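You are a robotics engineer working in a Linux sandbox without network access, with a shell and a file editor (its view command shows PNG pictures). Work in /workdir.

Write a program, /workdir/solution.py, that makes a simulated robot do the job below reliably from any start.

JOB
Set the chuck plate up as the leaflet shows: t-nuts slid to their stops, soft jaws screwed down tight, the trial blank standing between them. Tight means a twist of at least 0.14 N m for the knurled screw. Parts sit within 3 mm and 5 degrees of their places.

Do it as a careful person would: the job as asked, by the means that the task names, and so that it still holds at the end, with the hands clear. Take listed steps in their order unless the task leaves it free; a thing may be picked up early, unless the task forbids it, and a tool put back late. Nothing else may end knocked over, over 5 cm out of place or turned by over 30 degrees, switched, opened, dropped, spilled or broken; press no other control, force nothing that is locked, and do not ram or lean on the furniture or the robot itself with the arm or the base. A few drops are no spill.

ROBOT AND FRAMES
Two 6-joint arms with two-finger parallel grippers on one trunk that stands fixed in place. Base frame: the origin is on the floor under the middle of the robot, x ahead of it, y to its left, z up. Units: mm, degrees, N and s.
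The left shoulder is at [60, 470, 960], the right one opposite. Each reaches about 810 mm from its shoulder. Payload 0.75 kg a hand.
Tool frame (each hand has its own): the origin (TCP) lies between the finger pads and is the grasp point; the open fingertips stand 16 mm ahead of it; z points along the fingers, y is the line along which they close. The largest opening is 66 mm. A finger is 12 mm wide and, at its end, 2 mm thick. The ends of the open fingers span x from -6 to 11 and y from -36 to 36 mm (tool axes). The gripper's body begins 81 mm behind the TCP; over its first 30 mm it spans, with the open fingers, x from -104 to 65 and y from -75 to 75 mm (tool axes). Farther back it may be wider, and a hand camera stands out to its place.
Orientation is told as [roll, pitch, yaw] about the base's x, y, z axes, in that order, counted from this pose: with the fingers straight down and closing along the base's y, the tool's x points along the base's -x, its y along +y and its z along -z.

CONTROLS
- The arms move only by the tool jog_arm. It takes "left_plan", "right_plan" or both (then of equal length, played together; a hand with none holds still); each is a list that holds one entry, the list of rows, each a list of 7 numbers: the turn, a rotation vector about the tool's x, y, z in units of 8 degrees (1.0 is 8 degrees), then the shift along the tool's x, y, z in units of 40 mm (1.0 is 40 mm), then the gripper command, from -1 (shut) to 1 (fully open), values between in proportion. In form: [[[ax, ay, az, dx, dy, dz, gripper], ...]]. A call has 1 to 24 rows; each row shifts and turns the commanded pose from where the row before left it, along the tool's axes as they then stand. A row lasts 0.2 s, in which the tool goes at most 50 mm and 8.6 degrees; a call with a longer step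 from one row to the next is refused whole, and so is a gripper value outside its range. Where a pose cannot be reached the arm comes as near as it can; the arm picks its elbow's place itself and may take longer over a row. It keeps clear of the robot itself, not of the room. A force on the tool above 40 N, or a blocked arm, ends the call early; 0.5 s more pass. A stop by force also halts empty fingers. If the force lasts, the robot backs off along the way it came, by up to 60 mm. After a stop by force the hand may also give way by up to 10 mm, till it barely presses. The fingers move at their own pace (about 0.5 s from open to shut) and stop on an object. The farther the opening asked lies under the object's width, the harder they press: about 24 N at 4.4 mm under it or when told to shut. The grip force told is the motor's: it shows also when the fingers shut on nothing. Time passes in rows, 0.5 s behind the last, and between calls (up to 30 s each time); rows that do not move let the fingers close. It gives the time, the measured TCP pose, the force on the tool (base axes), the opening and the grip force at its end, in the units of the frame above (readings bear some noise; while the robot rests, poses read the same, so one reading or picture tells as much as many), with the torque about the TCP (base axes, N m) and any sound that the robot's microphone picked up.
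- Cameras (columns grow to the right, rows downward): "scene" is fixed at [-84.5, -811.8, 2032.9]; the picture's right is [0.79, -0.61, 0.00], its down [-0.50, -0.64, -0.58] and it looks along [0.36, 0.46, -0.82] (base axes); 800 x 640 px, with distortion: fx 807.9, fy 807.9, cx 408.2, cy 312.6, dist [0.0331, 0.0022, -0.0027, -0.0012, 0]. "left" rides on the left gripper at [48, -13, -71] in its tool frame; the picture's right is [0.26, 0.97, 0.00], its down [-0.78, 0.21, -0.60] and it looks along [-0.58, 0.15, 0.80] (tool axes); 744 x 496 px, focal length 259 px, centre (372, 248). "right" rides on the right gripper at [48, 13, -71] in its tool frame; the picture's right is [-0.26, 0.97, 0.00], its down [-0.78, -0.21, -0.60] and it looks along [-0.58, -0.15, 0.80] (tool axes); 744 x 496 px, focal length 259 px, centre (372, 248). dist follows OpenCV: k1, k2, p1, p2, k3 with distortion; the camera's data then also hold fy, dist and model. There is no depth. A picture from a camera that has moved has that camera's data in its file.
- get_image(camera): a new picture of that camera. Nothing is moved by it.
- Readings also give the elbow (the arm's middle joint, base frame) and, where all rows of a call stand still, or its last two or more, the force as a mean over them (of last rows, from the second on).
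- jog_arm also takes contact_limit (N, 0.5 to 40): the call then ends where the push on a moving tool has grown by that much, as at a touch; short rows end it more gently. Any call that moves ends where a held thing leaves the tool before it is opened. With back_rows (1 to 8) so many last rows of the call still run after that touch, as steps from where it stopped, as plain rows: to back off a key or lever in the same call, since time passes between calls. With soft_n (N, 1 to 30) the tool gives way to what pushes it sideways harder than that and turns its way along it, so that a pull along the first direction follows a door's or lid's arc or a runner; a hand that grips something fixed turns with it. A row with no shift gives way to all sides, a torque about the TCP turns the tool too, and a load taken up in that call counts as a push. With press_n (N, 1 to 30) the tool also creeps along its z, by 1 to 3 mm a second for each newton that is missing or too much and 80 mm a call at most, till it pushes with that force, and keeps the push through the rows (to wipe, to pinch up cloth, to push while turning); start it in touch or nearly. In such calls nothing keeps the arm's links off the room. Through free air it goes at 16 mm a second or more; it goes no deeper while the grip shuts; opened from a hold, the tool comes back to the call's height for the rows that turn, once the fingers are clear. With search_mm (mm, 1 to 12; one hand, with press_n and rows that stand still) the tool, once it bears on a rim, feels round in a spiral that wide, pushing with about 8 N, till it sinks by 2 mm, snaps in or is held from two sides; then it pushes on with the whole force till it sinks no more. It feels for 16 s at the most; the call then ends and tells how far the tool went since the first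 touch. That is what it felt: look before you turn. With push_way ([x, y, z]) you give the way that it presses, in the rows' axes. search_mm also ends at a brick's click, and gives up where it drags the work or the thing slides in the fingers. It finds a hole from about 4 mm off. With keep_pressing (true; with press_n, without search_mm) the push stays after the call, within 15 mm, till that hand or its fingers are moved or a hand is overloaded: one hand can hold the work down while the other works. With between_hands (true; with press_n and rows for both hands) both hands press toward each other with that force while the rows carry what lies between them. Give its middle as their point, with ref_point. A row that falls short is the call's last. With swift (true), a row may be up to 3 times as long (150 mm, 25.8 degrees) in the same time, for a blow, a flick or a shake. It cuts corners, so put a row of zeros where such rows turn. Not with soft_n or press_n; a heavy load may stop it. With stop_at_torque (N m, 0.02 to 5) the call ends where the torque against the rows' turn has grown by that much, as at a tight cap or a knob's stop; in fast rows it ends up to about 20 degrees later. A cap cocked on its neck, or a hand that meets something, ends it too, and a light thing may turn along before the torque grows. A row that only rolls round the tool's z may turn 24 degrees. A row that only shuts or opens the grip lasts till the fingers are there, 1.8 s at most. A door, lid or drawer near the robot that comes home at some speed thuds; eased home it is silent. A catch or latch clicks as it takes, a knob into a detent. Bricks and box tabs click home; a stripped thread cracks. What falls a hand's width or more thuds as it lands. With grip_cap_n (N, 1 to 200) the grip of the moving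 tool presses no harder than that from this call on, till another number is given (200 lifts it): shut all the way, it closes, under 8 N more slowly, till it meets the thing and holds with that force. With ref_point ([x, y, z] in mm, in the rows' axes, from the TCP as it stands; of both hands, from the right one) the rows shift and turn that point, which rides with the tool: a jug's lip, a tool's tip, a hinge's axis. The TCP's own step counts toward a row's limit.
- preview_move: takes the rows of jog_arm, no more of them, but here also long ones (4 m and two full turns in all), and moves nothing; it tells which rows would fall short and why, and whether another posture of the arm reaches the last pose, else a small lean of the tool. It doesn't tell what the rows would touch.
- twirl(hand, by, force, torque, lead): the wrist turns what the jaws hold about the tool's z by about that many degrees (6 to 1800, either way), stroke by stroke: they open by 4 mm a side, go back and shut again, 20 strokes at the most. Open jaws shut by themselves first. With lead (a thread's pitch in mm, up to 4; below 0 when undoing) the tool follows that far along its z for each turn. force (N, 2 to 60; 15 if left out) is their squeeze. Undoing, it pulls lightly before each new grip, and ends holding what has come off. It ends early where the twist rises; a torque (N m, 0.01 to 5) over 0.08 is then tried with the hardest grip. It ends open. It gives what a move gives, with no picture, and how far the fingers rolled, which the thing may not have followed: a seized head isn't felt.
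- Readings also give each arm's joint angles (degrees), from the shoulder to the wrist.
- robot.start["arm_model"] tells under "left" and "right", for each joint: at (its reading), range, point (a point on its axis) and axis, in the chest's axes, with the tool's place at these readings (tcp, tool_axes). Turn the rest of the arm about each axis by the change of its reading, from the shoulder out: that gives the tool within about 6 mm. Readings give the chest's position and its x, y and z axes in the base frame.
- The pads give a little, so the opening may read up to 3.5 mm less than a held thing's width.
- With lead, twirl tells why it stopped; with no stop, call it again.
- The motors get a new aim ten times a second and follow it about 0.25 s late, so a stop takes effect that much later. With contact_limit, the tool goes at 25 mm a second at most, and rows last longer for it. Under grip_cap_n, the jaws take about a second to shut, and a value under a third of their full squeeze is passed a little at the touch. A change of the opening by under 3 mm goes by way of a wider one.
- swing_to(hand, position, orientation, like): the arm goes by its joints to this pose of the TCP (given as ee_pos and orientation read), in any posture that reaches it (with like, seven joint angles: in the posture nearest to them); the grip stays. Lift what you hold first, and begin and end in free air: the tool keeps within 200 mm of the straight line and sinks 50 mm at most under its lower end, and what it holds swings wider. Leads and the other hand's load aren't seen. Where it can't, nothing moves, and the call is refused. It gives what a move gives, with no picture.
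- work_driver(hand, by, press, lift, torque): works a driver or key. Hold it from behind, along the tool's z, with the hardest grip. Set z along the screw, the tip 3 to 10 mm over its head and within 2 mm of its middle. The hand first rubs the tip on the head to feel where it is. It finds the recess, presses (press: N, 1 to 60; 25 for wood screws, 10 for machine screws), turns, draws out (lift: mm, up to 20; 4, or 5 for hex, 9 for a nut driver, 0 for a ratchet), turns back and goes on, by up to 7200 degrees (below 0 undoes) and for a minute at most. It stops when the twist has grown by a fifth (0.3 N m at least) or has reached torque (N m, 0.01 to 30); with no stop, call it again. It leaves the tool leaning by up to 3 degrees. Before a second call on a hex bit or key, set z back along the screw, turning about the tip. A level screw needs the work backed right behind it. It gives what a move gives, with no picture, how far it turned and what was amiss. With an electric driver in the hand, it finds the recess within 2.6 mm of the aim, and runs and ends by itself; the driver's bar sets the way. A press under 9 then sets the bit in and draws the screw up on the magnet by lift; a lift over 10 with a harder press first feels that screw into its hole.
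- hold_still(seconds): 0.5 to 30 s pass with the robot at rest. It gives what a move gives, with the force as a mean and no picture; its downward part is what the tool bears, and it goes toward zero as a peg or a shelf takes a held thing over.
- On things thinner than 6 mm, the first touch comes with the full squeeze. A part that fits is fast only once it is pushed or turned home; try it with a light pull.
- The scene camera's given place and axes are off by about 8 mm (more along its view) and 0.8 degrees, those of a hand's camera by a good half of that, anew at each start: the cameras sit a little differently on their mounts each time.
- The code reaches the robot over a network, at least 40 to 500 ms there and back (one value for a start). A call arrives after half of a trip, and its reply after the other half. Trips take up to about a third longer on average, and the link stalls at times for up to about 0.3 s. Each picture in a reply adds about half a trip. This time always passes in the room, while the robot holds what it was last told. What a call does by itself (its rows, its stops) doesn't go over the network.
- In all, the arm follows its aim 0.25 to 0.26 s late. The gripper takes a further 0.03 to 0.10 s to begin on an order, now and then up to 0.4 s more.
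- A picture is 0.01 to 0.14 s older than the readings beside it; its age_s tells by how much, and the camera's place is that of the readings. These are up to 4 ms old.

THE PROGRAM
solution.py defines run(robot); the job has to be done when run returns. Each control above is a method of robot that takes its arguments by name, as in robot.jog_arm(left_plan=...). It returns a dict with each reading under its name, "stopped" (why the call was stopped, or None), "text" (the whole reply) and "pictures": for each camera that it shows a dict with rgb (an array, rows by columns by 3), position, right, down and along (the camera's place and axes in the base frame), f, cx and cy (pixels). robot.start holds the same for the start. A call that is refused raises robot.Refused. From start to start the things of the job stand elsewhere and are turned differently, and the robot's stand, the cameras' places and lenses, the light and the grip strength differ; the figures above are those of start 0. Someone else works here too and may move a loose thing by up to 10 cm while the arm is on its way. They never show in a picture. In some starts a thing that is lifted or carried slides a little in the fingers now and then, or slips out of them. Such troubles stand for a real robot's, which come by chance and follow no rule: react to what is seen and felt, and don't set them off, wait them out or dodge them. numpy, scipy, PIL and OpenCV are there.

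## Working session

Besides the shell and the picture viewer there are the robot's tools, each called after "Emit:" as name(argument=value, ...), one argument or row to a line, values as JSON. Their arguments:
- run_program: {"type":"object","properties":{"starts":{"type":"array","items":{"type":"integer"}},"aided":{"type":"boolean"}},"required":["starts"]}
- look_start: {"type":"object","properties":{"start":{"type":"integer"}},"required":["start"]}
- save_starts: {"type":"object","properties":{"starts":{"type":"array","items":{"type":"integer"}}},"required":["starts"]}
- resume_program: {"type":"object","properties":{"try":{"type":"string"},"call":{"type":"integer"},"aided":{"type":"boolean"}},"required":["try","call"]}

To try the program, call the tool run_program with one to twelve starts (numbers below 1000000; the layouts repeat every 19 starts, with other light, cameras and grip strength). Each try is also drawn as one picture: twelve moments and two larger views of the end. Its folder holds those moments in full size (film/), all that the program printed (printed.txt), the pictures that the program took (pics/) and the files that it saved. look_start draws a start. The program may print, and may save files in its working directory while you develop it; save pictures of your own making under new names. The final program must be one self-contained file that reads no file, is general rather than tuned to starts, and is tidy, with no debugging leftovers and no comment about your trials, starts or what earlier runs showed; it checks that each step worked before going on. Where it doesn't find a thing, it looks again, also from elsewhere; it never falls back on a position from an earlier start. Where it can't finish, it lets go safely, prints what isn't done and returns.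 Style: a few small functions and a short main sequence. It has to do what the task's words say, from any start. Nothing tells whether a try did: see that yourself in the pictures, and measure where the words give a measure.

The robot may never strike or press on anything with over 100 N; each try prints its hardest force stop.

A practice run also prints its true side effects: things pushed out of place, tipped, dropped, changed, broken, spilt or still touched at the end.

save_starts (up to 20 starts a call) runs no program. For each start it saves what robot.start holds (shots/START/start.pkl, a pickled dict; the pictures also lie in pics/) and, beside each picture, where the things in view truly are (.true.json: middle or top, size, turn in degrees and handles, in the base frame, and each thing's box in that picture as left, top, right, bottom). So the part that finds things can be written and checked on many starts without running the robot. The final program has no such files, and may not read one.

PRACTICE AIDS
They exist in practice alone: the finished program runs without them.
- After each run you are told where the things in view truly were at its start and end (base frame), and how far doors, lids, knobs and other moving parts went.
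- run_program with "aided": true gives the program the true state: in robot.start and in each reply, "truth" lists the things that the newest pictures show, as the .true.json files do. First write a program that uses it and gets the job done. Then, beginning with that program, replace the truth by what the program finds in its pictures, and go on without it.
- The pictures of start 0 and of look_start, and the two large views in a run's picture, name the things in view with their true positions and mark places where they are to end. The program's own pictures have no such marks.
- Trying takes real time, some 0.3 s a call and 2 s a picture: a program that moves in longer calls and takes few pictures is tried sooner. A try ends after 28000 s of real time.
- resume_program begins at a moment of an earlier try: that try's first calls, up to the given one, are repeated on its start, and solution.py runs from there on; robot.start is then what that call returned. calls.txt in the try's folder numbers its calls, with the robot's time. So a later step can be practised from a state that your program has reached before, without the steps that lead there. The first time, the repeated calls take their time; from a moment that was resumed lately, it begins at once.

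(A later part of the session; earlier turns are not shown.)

```bash
cd /workdir && ls && wc -l src/*.py && cat src/a_geometry.py src/b_shapes.py
```

```text
__pycache__
dev
pics
runs
shots
solution.py
src
start0
v
  113 src/a_geometry.py
  122 src/b_shapes.py
  159 src/c_vision.py
  259 src/d_arm.py
   77 src/e_find.py
  168 src/f_bench.py
  237 src/g_handling.py
  152 src/h_plate.py
  213 src/i_fitting.py
 1500 total
"""Set up the chuck plate: t-nuts, soft jaws, knurled screws and the trial blank.

The left hand does the fitting, the right hand passes it what lies out of its reach. Each arm
calibrates itself from what its camera sees. Poses are 4 x 4 matrices; units are mm and degrees.
"""
import itertools

import cv2
import numpy as np
from scipy.ndimage import maximum_filter1d
from scipy.spatial import ConvexHull
from scipy.spatial.transform import Rotation

TABLE = 740.0       # heights of the mat, the plate's face and its rails
FACE = 766.0
RAIL = 782.0
PLATE_RADIUS = 106.0
SEAT = 66.0         # distance of a nut at its stop from the plate's middle
MOUTH = 118.0       # the same for a nut just in front of its slot
TIGHT = 0.14        # N m
REACH = 594.0       # comfortable distance from shoulder to wrist


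class Trouble(Exception):
    """A step did not work."""


class Stopped(Trouble):
    """A move was cut short, or the hand lost what it held."""


# ---------------------------------------------------------------- geometry

def shift(x=0.0, y=0.0, z=0.0):
    pose = np.eye(4)
    pose[:3, 3] = x, y, z
    return pose


def turn(x=0.0, y=0.0, z=0.0):
    pose = np.eye(4)
    pose[:3, :3] = cv2.Rodrigues(np.radians([x, y, z], dtype=float))[0]
    return pose


def twist(six):
    return shift(*six[:3]) @ turn(*six[3:])


def untwist(pose):
    return np.r_[pose[:3, 3], Rotation.from_matrix(pose[:3, :3]).as_rotvec(degrees=True)]


def flat(x, y, z, yaw):
    return shift(x, y, z) @ turn(z=yaw)


def inverse(pose):
    return np.linalg.inv(pose)


def apply(pose, points):
    return np.asarray(points, float) @ pose[:3, :3].T + pose[:3, 3]


def bearing(vector):
    return np.degrees(np.arctan2(vector[1], vector[0]))


def yaw_of(pose):
    return bearing(pose[:2, 0])


def wrap(angle, period=360):
    return (angle + period / 2) % period - period / 2


def apart(a, b):
    """Horizontal distance between two poses."""
    return np.linalg.norm(a[:2, 3] - b[:2, 3])


def unit(vectors):
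    return vectors / np.maximum(np.linalg.norm(vectors, axis=-1, keepdims=True), 1e-9)


DOWN = turn(y=180)              # fingers straight down, the camera looking along +x
TIPS = shift(3.2, 0, 15.5)      # the middle between the fingertips in the tool frame
UPPER_ARM, ELBOW_OFFSET, FOREARM, HAND = 300.0, 59.5, 300.0, 199.7


def forward(q):
    """Tool pose relative to the shoulder at the joint angles q."""
    return (turn(z=q[0]) @ turn(y=q[1]) @ shift(ELBOW_OFFSET, 0, UPPER_ARM) @ turn(y=q[2])
            @ shift(z=FOREARM) @ turn(z=q[3]) @ turn(y=q[4]) @ turn(z=q[5]) @ shift(z=HAND))


def wrist_of(tool):
    return tool[:3, 3] - HAND * tool[:3, 2]


def joints(tool):
    """Joint angles for a tool pose relative to the shoulder; stretched where it is too far."""
    wrist, upper = wrist_of(tool), np.hypot(UPPER_ARM, ELBOW_OFFSET)
    bend = np.arccos(np.clip((wrist @ wrist - upper ** 2 - FOREARM ** 2) / (2 * upper * FOREARM), -1, 1))
    offset = np.arctan2(ELBOW_OFFSET, UPPER_ARM)
    lift = (np.arctan2(np.hypot(*wrist[:2]), wrist[2]) - offset
            - np.arctan2(FOREARM * np.sin(bend), upper + FOREARM * np.cos(bend)))
    q = [bearing(wrist), np.degrees(lift), np.degrees(bend + offset)]
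    rest = (inverse(turn(z=q[0]) @ turn(y=q[1] + q[2])) @ tool)[:3, :3]
    return np.r_[q, Rotation.from_matrix(rest).as_euler("ZYZ", degrees=True)]


# ---------------------------------------------------------------- shapes of the parts

def circle(radius, count=36):
    angles = np.linspace(0, 2 * np.pi, count, endpoint=False)
    return radius * np.c_[np.cos(angles), np.sin(angles)]


def oblong(length, width, corner):
    x, y = length / 2, width / 2
    return np.array([(a * u, b * v) for a in (-1, 1) for b in (-1, 1)
                     for u, v in ((x - corner, y), (x, y - corner))])


def layer(outline, z):
    return np.c_[outline, np.full(len(outline), float(z))]


def solid(*layers):
    """A convex body through the given (outline, height) layers."""
    return ConvexHull(np.vstack([layer(*each) for each in layers]))


def along_edge(a, b, first, second):
    """Rows of point, direction and the normals of the two faces that meet at an edge."""
    count = max(1, round(np.linalg.norm(b - a) / 1.5))
    direction = unit(b - a) * (1 if (b - a) @ np.cross(first, second) >= 0 else -1)
    return [np.r_[a + (b - a) * (i + 0.5) / count, direction, first, second] for i in range(count)]


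class Shape:
    """Convex bodies, seen by their outline, and closed lines drawn on their top."""

    def __init__(self, solids, lines=(), dark=False):
        self.solids, self.dark = solids, dark
        self.corners = np.vstack([body.points for body in solids])
        rows = []
        for body in solids:
            normals = body.equations[:, :3]
            for i, others in enumerate(body.neighbors):
                for k, j in enumerate(others):
                    if i < j and normals[i] @ normals[j] < 0.9999:
                        rows += along_edge(*body.points[np.delete(body.simplices[i], k)], normals[i], normals[j])
        for line in lines:
            for a, b in zip(line, np.roll(line, 1, axis=0)):
                rows += along_edge(a, b, (0, 0, 1), (0, 0, -1))
        self.edges = np.array(rows).reshape(-1, 4, 3)

    def hides(self, points, eye):
        """Which points lie behind or inside the bodies as seen from the eye."""
        hidden = np.zeros(len(points), bool)
        for body in self.solids:
            normals = body.equations[:, :3]
            height = points @ normals.T + body.equations[:, 3] + 0.3
            rate = (eye - points) @ normals.T
            meet = -height / np.where(rate == 0, 1e-9, rate)
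            hidden |= np.where(rate < 0, meet, 0).max(1).clip(0) < np.where(rate >= 0, meet, 1).min(1)
        return hidden

    def outline(self, eye, above=-np.inf):
        """Points and directions (anticlockwise) of the edges that show from the eye."""
        points, directions, first, second = self.edges.transpose(1, 0, 2)
        facing = np.sign(((eye - points) * first).sum(1))
        shows = (facing * ((eye - points) * second).sum(1) < 0) & (points[:, 2] > above)
        shows[shows] = ~self.hides(points[shows], eye)
        return points[shows], (directions * facing[:, None])[shows]


def finger_shape(gap):
    """Both fingers in the tool frame: a wedge and a round root each."""
    bodies = []
    for side in (-1, 1):
        wedge = [(-1.7, 0, 15.5), (8.1, 0, 15.5), (8.1, 2.4, 15.5), (-1.7, 2.4, 15.5),
                 (-22.9, 5.9, -44.5), (20.6, 5.9, -44.5), (20.6, 27.7, -44.5), (-22.9, 27.7, -44.5)]
        root = [(x, y, z) for y in (5, 25)
                for x, z in ((-23, -44), (20, -38), (26.5, -43), (29.5, -50), (27, -62), (-21, -62))]
        bodies += [ConvexHull((np.array(part) + (0, gap / 2, 0)) * (1, side, 1)) for part in (wedge, root)]
    return Shape(bodies, dark=True)


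def nut_shape():
    flange, neck = oblong(35.5, 25.2, 2.2), oblong(35.5, 18, 1.4)
    return Shape([solid((flange, 0), (flange, 10.4)), solid((neck, 1), (neck, 27), (oblong(33.5, 16, 0), 28))],
                 [layer(circle(6.15), 28)])


def jaw_shape():
    side = np.array([(29.5, 17.15), (-31.2, 17.15), (-38.9, 8.4), (-38.1, 4.2)])
    outline = np.vstack([side, side[::-1] * (1, -1)])
    return Shape([solid((outline, 0), (outline, 33))], [layer(outline, 34), layer(circle(6.6), 34)])


def screw_shape():
    return Shape([solid((circle(5), 0), (circle(6), 1), (circle(6), 31)),
                  solid((circle(9.35), 29), (circle(9.35), 39.7), (circle(8), 41))], [layer(circle(5.7), 41)])


def blank_shape():
    return Shape([solid((circle(25, 48), 0), (circle(25, 48), 74))], [layer(circle(24.1, 48), 75)])


class Kind:
    """A sort of part: its shape, standing on z = 0 with its hole on the z axis, and how it is held."""

    def __init__(self, name, shape, hole, period, width, depth, weight, radius, base=TABLE, hidden=-1):
        self.name, self.shape, self.hole, self.period = name, shape, hole, period
        self.base, self.hidden = base, hidden
        self.width, self.depth, self.weight, self.radius = width, depth, weight, radius
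        self.height = shape.corners[:, 2].max()


NUT = Kind("t-nut", nut_shape(), hole=6, period=180, width=18, depth=9, weight=1.0, radius=22)
JAW = Kind("soft jaw", jaw_shape(), hole=6.5, period=360, width=35, depth=18, weight=2.5, radius=41)
SCREW = Kind("screw", screw_shape(), hole=5.8, period=0, width=19, depth=9, weight=0.4, radius=10,
             base=744.5, hidden=27)
BLANK = Kind("blank", blank_shape(), hole=0, period=0, width=50, depth=22, weight=4.0, radius=25)
PLATE = Kind("plate", Shape([solid((circle(PLATE_RADIUS), TABLE - FACE), (circle(PLATE_RADIUS), 0)),
                             solid((circle(99), 0), (circle(99), RAIL - FACE))]), 0, 120, 0, 0, 0, PLATE_RADIUS)
BLOCK = Kind("block", Shape([solid((circle(32), 0), (circle(32), 24))]), 0, 0, 0, 0, 0, 32)
RINGS = np.array([apply(turn(z=cover) @ shift(72) @ turn(z=ring), (17, 0, 0.4))
                  for cover in (60, 180, 300) for ring in (45, 135, 225, 315)])
```

```bash
cd /workdir && cat src/c_vision.py src/d_arm.py
```

```text
# ---------------------------------------------------------------- pictures

def camera_pose(picture):
    pose = shift(*picture["position"])
    pose[:3, :3] = Rotation.from_matrix(np.c_[picture["right"], picture["down"], picture["along"]]).as_matrix()
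    return pose


class View:
    """A hand camera's picture. Poses given to it are in the camera's frame."""

    def __init__(self, picture):
        self.colour = cv2.GaussianBlur(picture["rgb"].astype(np.float32), (0, 0), 0.7)
        self.grey = np.log(picture["rgb"].astype(np.float32).mean(2) + 8)
        self.green = (np.log(self.colour + 8) @ np.float32([-0.5, 1, -0.5]))
        self.focal, self.centre = picture["f"], np.array([picture["cx"], picture["cy"]])
        self.clear = np.zeros(self.grey.shape, np.uint8)
        self.clear[3:-3, 3:-3] = 1

    def pixels(self, points):
        return points[..., :2] / np.maximum(points[..., 2:], 1) * self.focal + self.centre

    def sample(self, image, pixels):
        return cv2.remap(image, pixels.astype(np.float32), None, cv2.INTER_LINEAR)

    def shows(self, points):
        """Which points are in the picture and not covered."""
        if not len(points):
            return np.zeros(0, bool)
        return (self.sample(self.clear, self.pixels(points)[None])[0] > 0) & (points[:, 2] > 1)

    def cover(self, shape, pose):
        """Rule out the part of the picture that the shape takes up."""
        for body in shape.solids:
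            hull = cv2.convexHull(self.pixels(apply(pose, body.points)).round().astype(np.int32))
            cv2.fillConvexPoly(self.clear, hull, 0)
            cv2.polylines(self.clear, [hull], True, 0, 5)

    def mat(self):
        """Which pixels show the green mat."""
        green = cv2.GaussianBlur(self.green, (0, 0), 1.5)
        level = max(np.percentile(green[self.clear > 0], 85), 0.15)
        light = np.percentile(self.grey[self.clear > 0], 60)
        return np.uint8((green > 0.55 * level) & (self.grey > light - 0.8))

    def plane(self, pose, half, step):
        """A square grid in the pose's x-y plane and its pixels."""
        ticks = np.arange(-half, half + step / 2, step)
        grid = np.dstack([*np.meshgrid(ticks, ticks), np.zeros((len(ticks),) * 2)])
        return grid, self.pixels(apply(pose, grid))

    def spots(self, image, pose, half, step, profile, radius, least):
        """Points of the pose's x-y plane round which the image follows profile(distance)."""
        grid, pixels = self.plane(pose, half, step)
        top = self.sample(image, pixels)
        top -= top.mean()
        ticks = np.arange(-int(radius / step), int(radius / step) + 1) * step
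        distance = np.hypot(*np.meshgrid(ticks, ticks))
        disc = (distance <= radius).astype(np.float32)
        pattern = (profile(distance) - profile(distance)[disc > 0].mean()) * disc
        spread = cv2.filter2D(top * top, -1, disc) - cv2.filter2D(top, -1, disc) ** 2 / disc.sum()
        score = cv2.filter2D(top, -1, pattern / np.linalg.norm(pattern))
        score /= np.sqrt(spread.clip(0) + disc.sum() * 0.015 ** 2)
        peak = (score == cv2.dilate(score, disc.astype(np.uint8))) & (score > least)
        peak &= cv2.erode(self.sample(self.clear, pixels), np.ones((5, 5)), borderValue=0) > 0
        rows, cols = np.nonzero(peak)
        points = grid[rows, cols]
        for axis, (dr, dc) in enumerate(((0, 1), (1, 0))):
            before, after = score[rows - dr, cols - dc], score[rows + dr, cols + dc]
            points[:, axis] += step * (after - before) / (4 * score[rows, cols] - 2 * (before + after) + 1e-9)
        return points

    def edges(self, shape, pose, reach, above=-np.inf):
        """Match the shape's outline to the nearest edges in the picture."""
        points, directions = shape.outline(inverse(pose)[:3, 3], above)
        keep = self.shows(apply(pose, points))
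        points, directions = points[keep], directions[keep]
        if len(points) < 12:
            return None
        at = self.pixels(apply(pose, points))
        along = self.pixels(apply(pose, points + directions)) - at
        weight = np.linalg.norm(along, axis=1).clip(0, 3) / 3
        along = unit(along)
        across = along[:, ::-1] * (-1, 1)
        steps = np.arange(-reach - 1.5, reach + 1.6, 0.5)
        line = at[:, None] + steps[:, None] * across[:, None]
        values = sum(self.sample(self.colour, line + side * along[:, None]) for side in (-1, 0, 1)) / 3
        rise, steps = values[:, 4:] - values[:, :-4], steps[2:-2]
        change = np.linalg.norm(rise.clip(0) if shape.dark else rise, axis=2)
        contrast = change / (np.linalg.norm(values[:, 2:-2], axis=2) + 30)
        peak = (change[:, 1:-1] >= change[:, :-2]) & (change[:, 1:-1] > change[:, 2:])
        merit = peak * np.sqrt((contrast[:, 1:-1] - 0.03).clip(0)) * np.exp(-0.5 * (steps[1:-1] / reach) ** 2)
        row, best = np.arange(len(at)), merit.argmax(1) + 1
        before, here, after = (change[row, best + k] for k in (-1, 0, 1))
        offset = steps[best] + (0.25 * (after - before) / (2 * here - before - after + 1e-6)).clip(-0.5, 0.5)
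        strength = (merit.max(1) > 0) * ((contrast[row, best] - 0.03) / 0.07).clip(0, 1)
        score = np.average(strength * np.exp(-2 * (offset / reach) ** 2), weights=weight)
        weight *= strength / max(1, weight.sum() / 40)
        return Matches(points, at + offset[:, None] * across, across, weight, score)

    def rings(self, plate, half, least):
        """The dark rings of the cover screws, as points on the plate's face."""
        return self.spots(self.grey, plate, half, 1 / 3, lambda r: -np.exp(-((r - 2.3) / 0.75) ** 2), 4.2, least)

    def ring_matches(self, plate, found, expected, tolerance):
        """Match found rings to those that the plate has."""
        if not len(found):
            return None
        distance = np.linalg.norm(found[:, None] - expected, axis=2)
        known = np.nonzero(distance.min(0) < tolerance)[0]
        if len(known) < 4:
            return None
        at = self.pixels(apply(plate, found[distance.argmin(0)[known]]))
        return Matches(RINGS[known].repeat(2, 0), at.repeat(2, 0), np.tile(np.eye(2), (len(known), 1)),
                       np.full(2 * len(known), 12.0), len(known))


class Matches:
    """Points of a thing and the pixels where they were seen, measured along given directions."""

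    def __init__(self, points, pixels, across, weight, score):
        self.points, self.pixels, self.across, self.weight, self.score = points, pixels, across, weight, score

    def misfit(self, view, pose):
        return ((view.pixels(apply(pose, self.points)) - self.pixels) * self.across).sum(1)


def adjust(view, matches, place, prior, spread, state, tolerance):
    """Robust Kalman update of a state from which place(state) gives a thing's pose in the view."""
    for _ in range(2):
        misfit = matches.misfit(view, place(state))
        slopes = np.array([matches.misfit(view, place(state + step)) - misfit
                           for step in np.eye(len(state)) * 1e-3]).T * 1e3
        weighted = slopes.T * matches.weight / (1 + (misfit / tolerance) ** 2) ** 2
        known = inverse(spread)
        after = inverse(known + weighted @ slopes)
        state = state - after @ (weighted @ misfit + known @ (state - prior))
    return state, after


def fit_shape(view, shape, place, prior, spread, state=None, reaches=(4, 3, 2, 2), above=-np.inf):
    """Draw the shape's outline onto the picture's edges; gives state, spread and the share that fits."""
    state = prior if state is None else state
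    for reach in reaches:
        matches = view.edges(shape, place(state), reach, above)
        if matches is None:
            return prior, spread, 0.0
        state, after = adjust(view, matches, place, prior, spread, state, reach * 0.6)
    matches = view.edges(shape, place(state), 2, above)
    return state, after, matches.score if matches else 0.0


def fit_pose(view, shape, pose, sigmas, **options):
    """The best pose near the given one, and its score."""
    state, _, score = fit_shape(view, shape, lambda x: pose @ twist(x), np.zeros(6),
                                np.diag(np.square(sigmas, dtype=float)), **options)
    return pose @ twist(state), score


# ---------------------------------------------------------------- arms

class Calibration:
    """Kalman filter for what an arm's readings miss, fed by its camera.

    The state: joint offsets, the stand's pose, sag, the camera's mount, a small rest that holds
    only near the last look, and the place and yaw of the thing that is being looked at.
    """
    JOINTS, STAND, SAG, MOUNT, REST, THING = (slice(*ends) for ends in
                                              ((0, 6), (6, 12), (12, 15), (15, 21), (21, 27), (27, 30)))
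    SIGMAS = np.array([1, 1, 1, 3, 2, 6, 4, 4, 5, 0.6, 0.6, 0.1, 0.6, 0.8, 0.8,
                       5, 5, 5, 0.4, 0.4, 0.4, 0.5, 0.5, 0.4, 0.12, 0.12, 0.1, 30, 30, 15])

    def __init__(self, shoulder, mount):
        self.shoulder, self.nominal_mount = shoulder, mount
        self.state, self.spread = np.zeros(len(self.SIGMAS)), np.diag(self.SIGMAS ** 2)

    def hand(self, q, state=None):
        state = self.state if state is None else state
        upper, fore, hand = np.sin(np.radians([q[1] + 11, q[1] + q[2], q[1] + q[2] + q[4]]))
        levers = 0.6 * (upper + fore) + 0.12 * hand - 1, fore + 0.2 * hand - 1, hand
        q = q + state[self.JOINTS]
        q[[1, 2, 4]] += state[self.SAG] * levers
        return self.shoulder @ twist(state[self.STAND]) @ forward(q) @ twist(state[self.REST])

    def mount(self, state=None):
        return self.nominal_mount @ twist((self.state if state is None else state)[self.MOUNT])

    def joints_for(self, pose):
        tool = inverse(self.shoulder) @ pose
        for _ in range(4):
            q = joints(tool)
            tool = forward(q) @ inverse(self.hand(q)) @ pose
        return joints(tool)

    def fade(self, part, keep):
        """Keep only that share of a part of the state."""
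        factor = np.ones(len(self.state))
        factor[part] = keep
        self.state = self.state * factor
        self.spread = self.spread * np.outer(factor, factor) + np.diag((1 - factor ** 2) * self.SIGMAS ** 2)


class Arm:
    """One arm with its fingers and its camera; poses are true poses of the tool."""

    def __init__(self, robot, name):
        self.robot, self.name, self.side = robot, name, 1 if name == "left" else -1
        self.shoulder = shift(60, 470 * self.side, 960)
        self.read(robot.start)
        self.aim, self.in_step = forward(self.q), False
        mount = inverse(self.shoulder @ self.aim) @ camera_pose(robot.start["pictures"][name])
        self.model = Calibration(self.shoulder, mount)
        self.opening = 66.0
        self.leads = np.zeros(6)            # which way each joint moved last
        self.slack = np.zeros((6, 3))       # learnt extra lead of the aim, by joint and way
        self.looked_from, self.watched = self.q, None
        self.knows_fingers, self.surveys = False, 0
        self.thing, self.hold = None, None  # what the hand holds, and its pose in the tool frame

    def read(self, reply):
        tool = shift(*reply[self.name + "_ee_pos"])
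        tool[:3, :3] = Rotation.from_euler("xyz", reply[self.name + "_orientation"], degrees=True).as_matrix()
        self.q = joints(inverse(self.shoulder) @ tool @ DOWN)
        self.gap, self.reply = reply[self.name + "_finger_gap"], reply
        self.force, self.torque = np.linalg.norm(reply[self.name + "_wrist_force"]), reply[self.name + "_torque"][2]

    def resync(self):
        """Rows only change the commanded pose; where it is not known, set it anew. For free air."""
        if not self.in_step:
            position, orientation, like = (list(self.reply[f"{self.name}_{key}"])
                                           for key in ("ee_pos", "orientation", "joint angles"))
            self.read(self.reply)
            self.aim, self.in_step = forward(self.q), True
            self.read(self.robot.swing_to(hand=self.name, position=position, orientation=orientation, like=like))

    @property
    def pose(self):
        return self.model.hand(self.q)

    @property
    def camera(self):
        return self.camera_at(self.q)

    def camera_at(self, q):
        return self.model.hand(q) @ self.model.mount()

    def overreach(self, pose):
        """How far the wrist would be beyond its comfortable reach at a pose."""
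        q = joints(inverse(self.shoulder) @ pose)
        return np.linalg.norm(wrist_of(forward(q) @ inverse(self.model.hand(q)) @ pose)) - REACH

    def reaches(self, pose):
        q = self.model.joints_for(pose)
        return self.overreach(pose) <= 0 and abs(q[5]) < 168 and 20 < q[4] < 120 and q[1] < 66

    def lead(self, q):
        """How far the aim must lie from the joint angles q for friction and weight."""
        reach = np.hypot(*wrist_of(forward(q))[:2])
        load = self.thing.kind.weight if self.thing else 0
        band = np.array([0.15, 0.0017 * reach, 0.44, 0.05, 0.17, 0.12])
        sag = np.array([0, 0.0027 * reach - 0.1 + 0.06 * load, 0.36 + 0.06 * load, 0, 0.12, 0])
        return band * self.leads - sag + self.slack[range(6), self.leads.astype(int)]

    def send(self, aims, **options):
        """Run the aim through these poses."""
        rows = []
        for aim in aims:
            step = untwist(inverse(self.aim) @ aim)
            if np.allclose(step[:5], 0):
                step[:5], parts = 0, int(abs(step[5]) / 23.5) + 1
            else:
                parts = int(max(np.linalg.norm(step[:3]) / 49, np.linalg.norm(step[3:]) / 8.5)) + 1
            for k in range(parts):
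                ahead = apply(turn(*-step[3:] * k / parts), step[:3])
                rows.append(np.r_[step[3:] / 8 / parts, ahead / 40 / parts, self.opening / 33 - 1].tolist())
            self.aim = aim
        for first in range(0, len(rows), 24):
            reply = self.robot.jog_arm(**{self.name + "_plan": [rows[first:first + 24]]}, **options)
            self.read(reply)
            if reply["stopped"]:
                self.aim, self.in_step = forward(self.q), False
            if reply["stopped"] or self.has_lost():
                raise Stopped(f"the {self.name} arm: {reply['stopped'] or 'the part left the fingers'}")

    def has_lost(self):
        return self.thing is not None and self.gap < self.thing.kind.width - 5

    def move(self, *goals, step=32.0):
        """Go through the goals in straight lines, by about step mm a row."""
        start, last, aims = self.q, self.q, []
        for goal in goals:
            end = self.model.joints_for(goal)
            a, b = forward(start), forward(end)
            rows = int(max(np.linalg.norm((b - a)[:3, 3]), 4.5 * abs(end - start)[3:].max()) / step) + 1
            easing = [1 - 0.3 / rows] if goal is goals[-1] else []
            for share in np.r_[np.arange(1, rows) / rows, easing, 1]:
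                tool = forward(start + share * (end - start))
                tool[:3, 3] = (a + share * (b - a))[:3, 3]
                q = joints(tool)
                moves = abs(q - last) > 0.03
                self.leads = np.where(moves, np.sign(q - last), self.leads)
                last = np.where(moves, q, last)
                aims.append(forward(q + self.lead(q)))
            start = end
        self.send(aims)

    def press(self, goal):
        """Aim at a pose that a contact keeps the tool from reaching."""
        q = self.model.joints_for(goal)
        self.send([forward(q + self.lead(q))] * 2)

    def roll(self, angle, step=23.0, **options):
        """Turn the tool about its own axis; positive is clockwise from above."""
        rows, self.leads[5] = int(abs(angle) / step) + 1, np.sign(angle)
        self.send([self.aim @ turn(z=angle * (row + 1) / rows) for row in range(rows)], **options)

    def settle(self, goal, within=0.9):
        """Go to a nearby goal in free air and correct what friction leaves."""
        for _ in range(4):
            self.move(goal, step=12)
            lacking = (joints(self.aim) - self.q - self.lead(self.q)).clip(-0.5, 0.5)
            self.slack += 0.15 * lacking[:, None]
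            self.slack[range(6), self.leads.astype(int)] += 0.25 * lacking
            miss = (self.pose @ TIPS - goal @ TIPS)[:3, 3]
            if np.linalg.norm(miss * (1, 1, 0.5)) < within:
                return

    def lowest(self, pose):
        """Height of the lowest point of the fingertips and what they hold, at a pose."""
        points = TIPS[None, :3, 3] if self.thing is None else apply(self.hold, self.thing.kind.shape.corners)
        return apply(pose, points)[:, 2].min()

    def travel(self, goal, above=845.0):
        """Go to a pose, passing over everything lower than the given height."""
        start, stops = self.pose, []
        if apart(start, goal) > 8 or np.linalg.norm(untwist(inverse(start) @ goal)[3:]) > 10:
            stops = [drawn_in(self, shift(z=above - self.lowest(pose)) @ pose)
                     for pose in (start, goal) if self.lowest(pose) < above - 3]
        self.resync()
        for pose in stops + [goal]:
            self.move(pose)

    def grip(self, opening):
        if opening != self.opening:
            self.opening = opening
            self.send([self.aim] * 2)

    def look(self):
        picture = self.robot.get_image(camera=self.name)["pictures"][self.name]
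        self.q = joints(inverse(self.shoulder) @ camera_pose(picture) @ inverse(self.model.nominal_mount))
        self.model.fade(Calibration.REST, np.exp(-0.02 - np.linalg.norm(self.q - self.looked_from) / 30))
        self.looked_from = self.q
        return View(picture)

    def view(self):
        """A new picture with the fingers and what they hold ruled out; checks how that is held."""
        view, tool = self.look(), inverse(self.model.mount())
        view.cover(finger_shape(self.gap), tool)
        if self.thing:
            self.measure_hold(view)
            view.cover(self.thing.kind.shape, tool @ self.hold)
        return view

    def measure_hold(self, view):
        """Follow a held part that has slid between the pads."""
        tool, shape = inverse(self.model.mount()), self.thing.kind.shape

        def fit(sigmas, reaches):
            return fit_shape(view, shape, lambda x: tool @ twist(x) @ self.hold, np.zeros(6),
                             np.diag(np.square(sigmas)), reaches=reaches)
        still, _, score = fit((0.3, 0.2, 0.3, 0.3, 0.5, 0.3), (3, 2, 2))
        slid, _, better = fit((4, 0.3, 4, 0.5, 6, 0.5), (16, 10, 6, 4, 2, 2))
        _say('hold',self.thing.kind.name,still,'%.2f'%score,slid,'%.2f'%better)
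        self.hold = twist(slid if better > score + 0.08 else still) @ self.hold

    def find_fingers(self, view):
        """Work out where the camera sits from the outline of the fingers."""
        model = self.model
        state, spread, score = fit_shape(view, finger_shape(self.gap), lambda x: inverse(model.mount(x)), model.state,
                                         model.spread, reaches=(28, 20, 12, 8, 4, 2, 2), above=-28)
        if score > 0.85:
            model.state, model.spread, self.knows_fingers = state, spread, True

    def expect(self, thing):
        """Take a thing's pose as known, so that looking at it ties this arm's frame to the other's."""
        part = Calibration.THING
        self.model.fade(part, 0)
        self.model.state[part] = *thing.pose[:2, 3], yaw_of(thing.pose)
        self.model.spread[part, part] = np.diag([2, 2, 0.5]) ** 2
        self.watched = thing

    def track(self, thing, rough, fit):
        """Refine a thing's rough pose and the calibration together.

        fit(place, prior, spread, guess) measures the picture and gives a state and its spread.
        """
        model, part = self.model, Calibration.THING
        seen = np.r_[rough[:2, 3], yaw_of(rough)]

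        def place(x):
            return inverse(model.hand(self.q, x) @ model.mount(x)) @ flat(*x[part][:2], rough[2, 3], x[part][2])

        for fresh in ([True] if thing is not self.watched else [False, True]):
            if fresh:
                model.fade(part, 0)
                model.state[part] = seen
            guess = model.state.copy()
            guess[part] = seen[0], seen[1], guess[part][2] + wrap(seen[2] - guess[part][2])
            state, spread = fit(place, model.state, model.spread, guess)
            change = state - model.state
            if change @ np.linalg.solve(model.spread, change) < 40:
                model.state, model.spread, self.watched = state, spread, thing
                thing.pose = flat(*state[part][:2], rough[2, 3], state[part][2])
                return True
        self.watched = None
        return False
```

```bash
cd /workdir && cat src/e_find.py src/f_bench.py
```

```text
# ---------------------------------------------------------------- finding things

class Thing:
    def __init__(self, kind, pose):
        self.kind, self.pose = kind, pose

    def top(self):
        return apply(self.pose, self.kind.shape.corners)[:, 2].max()


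def find_parts(camera, view, kind, around, half, above=-np.inf):
    """Poses and scores of the parts of a kind that stand near a pose and at its height."""
    eye = inverse(camera)
    top = eye @ shift(*around[:3, 3]) @ shift(z=kind.height)
    if kind.hole:
        spots = view.spots(view.grey, top, half, 0.6, lambda r: np.tanh(r - kind.hole), kind.hole + 2.6, 0.7)
    else:
        spots = view.spots(view.green, top, half, 2, lambda r: np.tanh(r - kind.radius), kind.radius + 7, 0.55)
    found = []
    for spot in spots:
        poses = [eye @ flat(*(around[:3, 3] + spot), yaw) for yaw in range(0, max(kind.period, 1), 7)]
        scores = [getattr(view.edges(kind.shape, pose, 5, above), "score", 0) for pose in poses]
        if max(scores) > 0.35:
            pose, score = fit_pose(view, kind.shape, poses[np.argmax(scores)], (3, 3, 2, 1, 1, 6), above=above)
            found.append((camera @ pose, score))
    return found


def track_part(arm, view, thing, rough, above=-np.inf):
    def fit(place, prior, spread, guess):
        return fit_shape(view, thing.kind.shape, place, prior, spread, guess, above=above)[:2]
    return arm.track(thing, rough, fit)


def match_ring_pattern(found, limit):
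    """Shift, turn and scale, as complex numbers, that lay the plate's rings best on the found ones."""
    seen, rings = found[:, :2] @ (1, 1j), RINGS[:, :2] @ (1, 1j)
    best = 3.4, None
    for first, second in itertools.combinations(seen, 2):
        scales = (first - second) / (rings[:, None] - rings + 1e-9)
        offsets = first - scales * rings[:, None]
        likely = (abs(abs(scales) - 1) < 0.15) & (abs(np.angle(scales, deg=True)) < 61) & (abs(offsets) < limit)
        for scale, offset in zip(scales[likely], offsets[likely]):
            distance = abs(seen[:, None] - (scale * rings + offset)).min(0)
            score = (1 - (distance / 5) ** 2).clip(0).sum()
            if score > best[0]:
                best = score, (offset, scale)
    return best[1]


def track_plate(arm, view, plate, limit=15):
    """Measure the plate, which lies within the limit of where it was, by the rings of its covers."""
    pose = inverse(arm.camera) @ plate.pose
    found = view.rings(pose, 95 + limit, 0.62)
    pattern = match_ring_pattern(found, limit)
    if pattern is None:
        return False
    offset, scale = pattern
    rough = flat(offset.real, offset.imag, 0, np.angle(scale, deg=True))
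    expected = apply(rough, RINGS * abs(scale))
    matches = view.ring_matches(pose, found, expected, 6)
    if matches is None:
        return False
    pose, loose = pose @ rough, np.diag([20, 20, 20, 4, 4, 10]) ** 2
    state, _ = adjust(view, matches, lambda x: pose @ twist(x), np.zeros(6), loose, np.zeros(6), 30)
    pose = pose @ twist(adjust(view, matches, lambda x: pose @ twist(x), np.zeros(6), loose, state, 3)[0])
    matches = view.ring_matches(pose, view.rings(pose, 100, 0.7), RINGS, 1.5)
    if matches is None or matches.score < 5:
        return False

    def fit(place, prior, spread, guess):
        for tolerance in (100, 3, 0.6):
            guess, after = adjust(view, matches, place, prior, spread, guess, tolerance)
        return guess, after
    return arm.track(plate, plate.pose @ rough, fit)


# ---------------------------------------------------------------- the bench

def tool_pose(x, y, z, heading, lean=0.0):
    """Tool pose with the fingertips at a point, leaning them towards the heading."""
    return flat(x, y, z, heading) @ turn(y=-lean) @ DOWN @ inverse(TIPS)


def drawn_in(arm, pose):
    """The pose, moved towards the shoulder as far as the arm needs it."""
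    inward = shift(*4 * unit((arm.shoulder - pose)[:2, 3]))
    for _ in range(80):
        if arm.overreach(pose) <= 0:
            break
        pose = inward @ pose
    return pose


def heading_to(arm, pose):
    return bearing((pose - arm.shoulder)[:2, 3])


class Bench:
    """What is known of the table: the mat, the plate, the loose parts and the fitted ones."""
    CELL, CELLS = 4.0, 351

    def __init__(self, robot):
        self.left, self.right = Arm(robot, "left"), Arm(robot, "right")
        self.middle = shift(500, 0, TABLE)
        self.mat = np.zeros((self.CELLS, self.CELLS), bool)
        self.plate = None
        self.loose, self.fitted, self.blocks = [], {}, []

    def other(self, arm):
        return self.right if arm is self.left else self.left

    def slot(self, number, radius=SEAT, height=FACE):
        return self.plate.pose @ turn(z=120 * number) @ shift(radius, 0, height - FACE)

    def things(self):
        return [self.plate, *self.loose, *self.fitted.values(), *self.blocks]

    def room(self, points, apart_from=None):
        """The least distance between the points and the things on the table, up to 30 mm."""
        least = 30.0
        for thing in self.things():
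            local = apply(inverse(thing.pose), points)
            local = local[np.linalg.norm(local, axis=1) < np.hypot(thing.kind.radius, thing.kind.height) + least]
            for body in thing.kind.shape.solids if thing is not apart_from else ():
                least = (local @ body.equations[:, :3].T + body.equations[:, 3]).max(1).min(initial=least)
        return least

    def table(self):
        """The outline of the mat."""
        return ConvexHull(self.cells()[cv2.erode(np.uint8(self.mat), np.ones((5, 5))) > 0])

    def cells(self):
        ticks = (np.arange(self.CELLS) - self.CELLS // 2) * self.CELL
        return np.dstack(np.meshgrid(ticks, ticks)) + self.middle[:2, 3]

    def within(self, pose, radius):
        return np.linalg.norm(self.cells() - pose[:2, 3], axis=2) < radius

    def mat_in(self, view, camera):
        """Which cells of the table a view shows, and which of those as bare mat."""
        grid, pixels = view.plane(inverse(camera) @ self.middle, self.CELL * (self.CELLS // 2), self.CELL)
        seen = (view.sample(view.clear, pixels) > 0) & self.within(camera, 1.6 * (camera[2, 3] - TABLE))
        seen &= apply(inverse(camera) @ self.middle, grid)[..., 2] > 1
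        return seen, seen & (view.sample(view.mat(), pixels) > 0)

    def note(self, kind, pose):
        """Enter a loose part, unless it is known."""
        if not any(apart(pose, thing.pose) < 22 for thing in self.loose):
            self.loose.append(Thing(kind, flat(*pose[:2, 3], kind.base, yaw_of(pose))))
            if kind is SCREW:
                self.blocks.append(Thing(BLOCK, shift(*pose[:2, 3], TABLE)))


def park(arm):
    pose = tool_pose(300, 420 * arm.side, 960, 0)
    if apart(arm.pose, pose) > 30:
        arm.travel(pose)


def scan(arm, turn_by=0.0):
    """Pictures of the arm's half of the table, with the joint angles they were taken at."""
    shots = []
    arm.grip(66)
    for x, y in ((240, 390), (340, 390), (440, 390), (540, 390), (540, 130), (440, 130), (340, 130), (240, 130)):
        pose = tool_pose(x, (y - 25) * arm.side + 40 + 3 * turn_by, 930, turn_by, 5)
        arm.travel(drawn_in(arm, pose))
        view = arm.look()
        if not arm.knows_fingers:
            arm.find_fingers(view)
        shots.append((view, arm.q))
    if not arm.knows_fingers:
        raise Trouble(f"the {arm.name} camera does not show its fingers")
    for view, _ in shots:
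        view.cover(finger_shape(66), inverse(arm.model.mount()))
    return shots


def plate_candidates(bench, arm, shots):
    """Places where the pictures show a disc of the plate's size on the mat, the likeliest first."""
    seen, mat = (sum(part.astype(np.float32) for part in parts)
                 for parts in zip(*(bench.mat_in(view, arm.camera_at(q)) for view, q in shots)))
    distance = np.hypot(*np.mgrid[-40:41, -40:41]) * bench.CELL
    disc, ring = np.float32(distance < 95), np.float32((distance > 130) & (distance < 160))
    bare, seen = mat / np.maximum(seen, 1), np.float32(seen > 0)
    score = (cv2.filter2D(bare, -1, ring) / np.maximum(cv2.filter2D(seen, -1, ring), ring.sum() / 2)
             + cv2.filter2D(seen - bare, -1, disc) / np.maximum(cv2.filter2D(seen, -1, disc), disc.sum() / 2))
    peaks = (score == cv2.dilate(score, np.ones((31, 31)))) & (score > 1.3)
    return bench.cells()[peaks][np.argsort(-score[peaks])][:3]


def study_plate(bench, arm, views, limit=15):
    """Look at the plate from several sides (heading, lean, height); gives how many looks found it."""
    found = 0
    for heading, lean, height in views:
        heading += heading_to(arm, bench.plate.pose)
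        pose = tool_pose(*bench.plate.pose[:2, 3], height, heading, lean)
        pose = flat(0, 0, 0, heading) @ shift(-(height - FACE) * np.tan(np.radians(lean + 12))) @ turn(z=-heading) @ pose
        arm.travel(drawn_in(arm, pose))
        found += track_plate(arm, arm.view(), bench.plate, 15 if found else limit)
    return found


def find_plate(bench, shots):
    for x, y in plate_candidates(bench, bench.left, shots):
        bench.plate = Thing(PLATE, flat(x, y, FACE, 0))
        if study_plate(bench, bench.left, ((0, 0, 875), (55, 12, 865), (-55, -10, 865), (0, 18, 850)), 60) >= 2:
            return
    bench.plate = None
    raise Trouble("the plate was not found")


def read_shots(bench, arm, shots):
    """Enter the bare mat and the loose parts that the pictures show."""
    found = []
    for view, q in shots:
        camera = arm.camera_at(q)
        seen, bare = bench.mat_in(view, camera)
        bench.mat |= bare
        below = apply(camera, (0, -30, 260))
        for kind in (NUT, JAW, SCREW, BLANK):
            for pose, score in find_parts(camera, view, kind, shift(*below[:2], kind.base), 240, kind.hidden):
                near = seen & bench.within(pose, 80)
                on_mat = near.any() and bare[near].mean() > 0.25
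                if score > 0.7 and on_mat and apart(pose, bench.plate.pose) > PLATE_RADIUS:
                    found.append((score - apart(pose, camera) / 2000, kind, pose))
    for _, kind, pose in sorted(found, key=lambda each: -each[0]):
        bench.note(kind, pose)


def survey(bench, arm):
    """Look over the arm's half of the table; each survey looks from other places than the last."""
    park(bench.other(arm))
    shots = scan(arm, (0, 25, -25)[arm.surveys % 3])
    arm.surveys += 1
    if bench.plate is None:
        find_plate(bench, shots)
    elif arm is bench.right and arm.surveys == 1:
        known = bench.plate.pose
        arm.expect(bench.plate)
        study_plate(bench, arm, ((0, 10, 860), (45, 0, 870), (-30, 20, 850)), 50)
        bench.plate.pose = known
    read_shots(bench, arm, shots)
```

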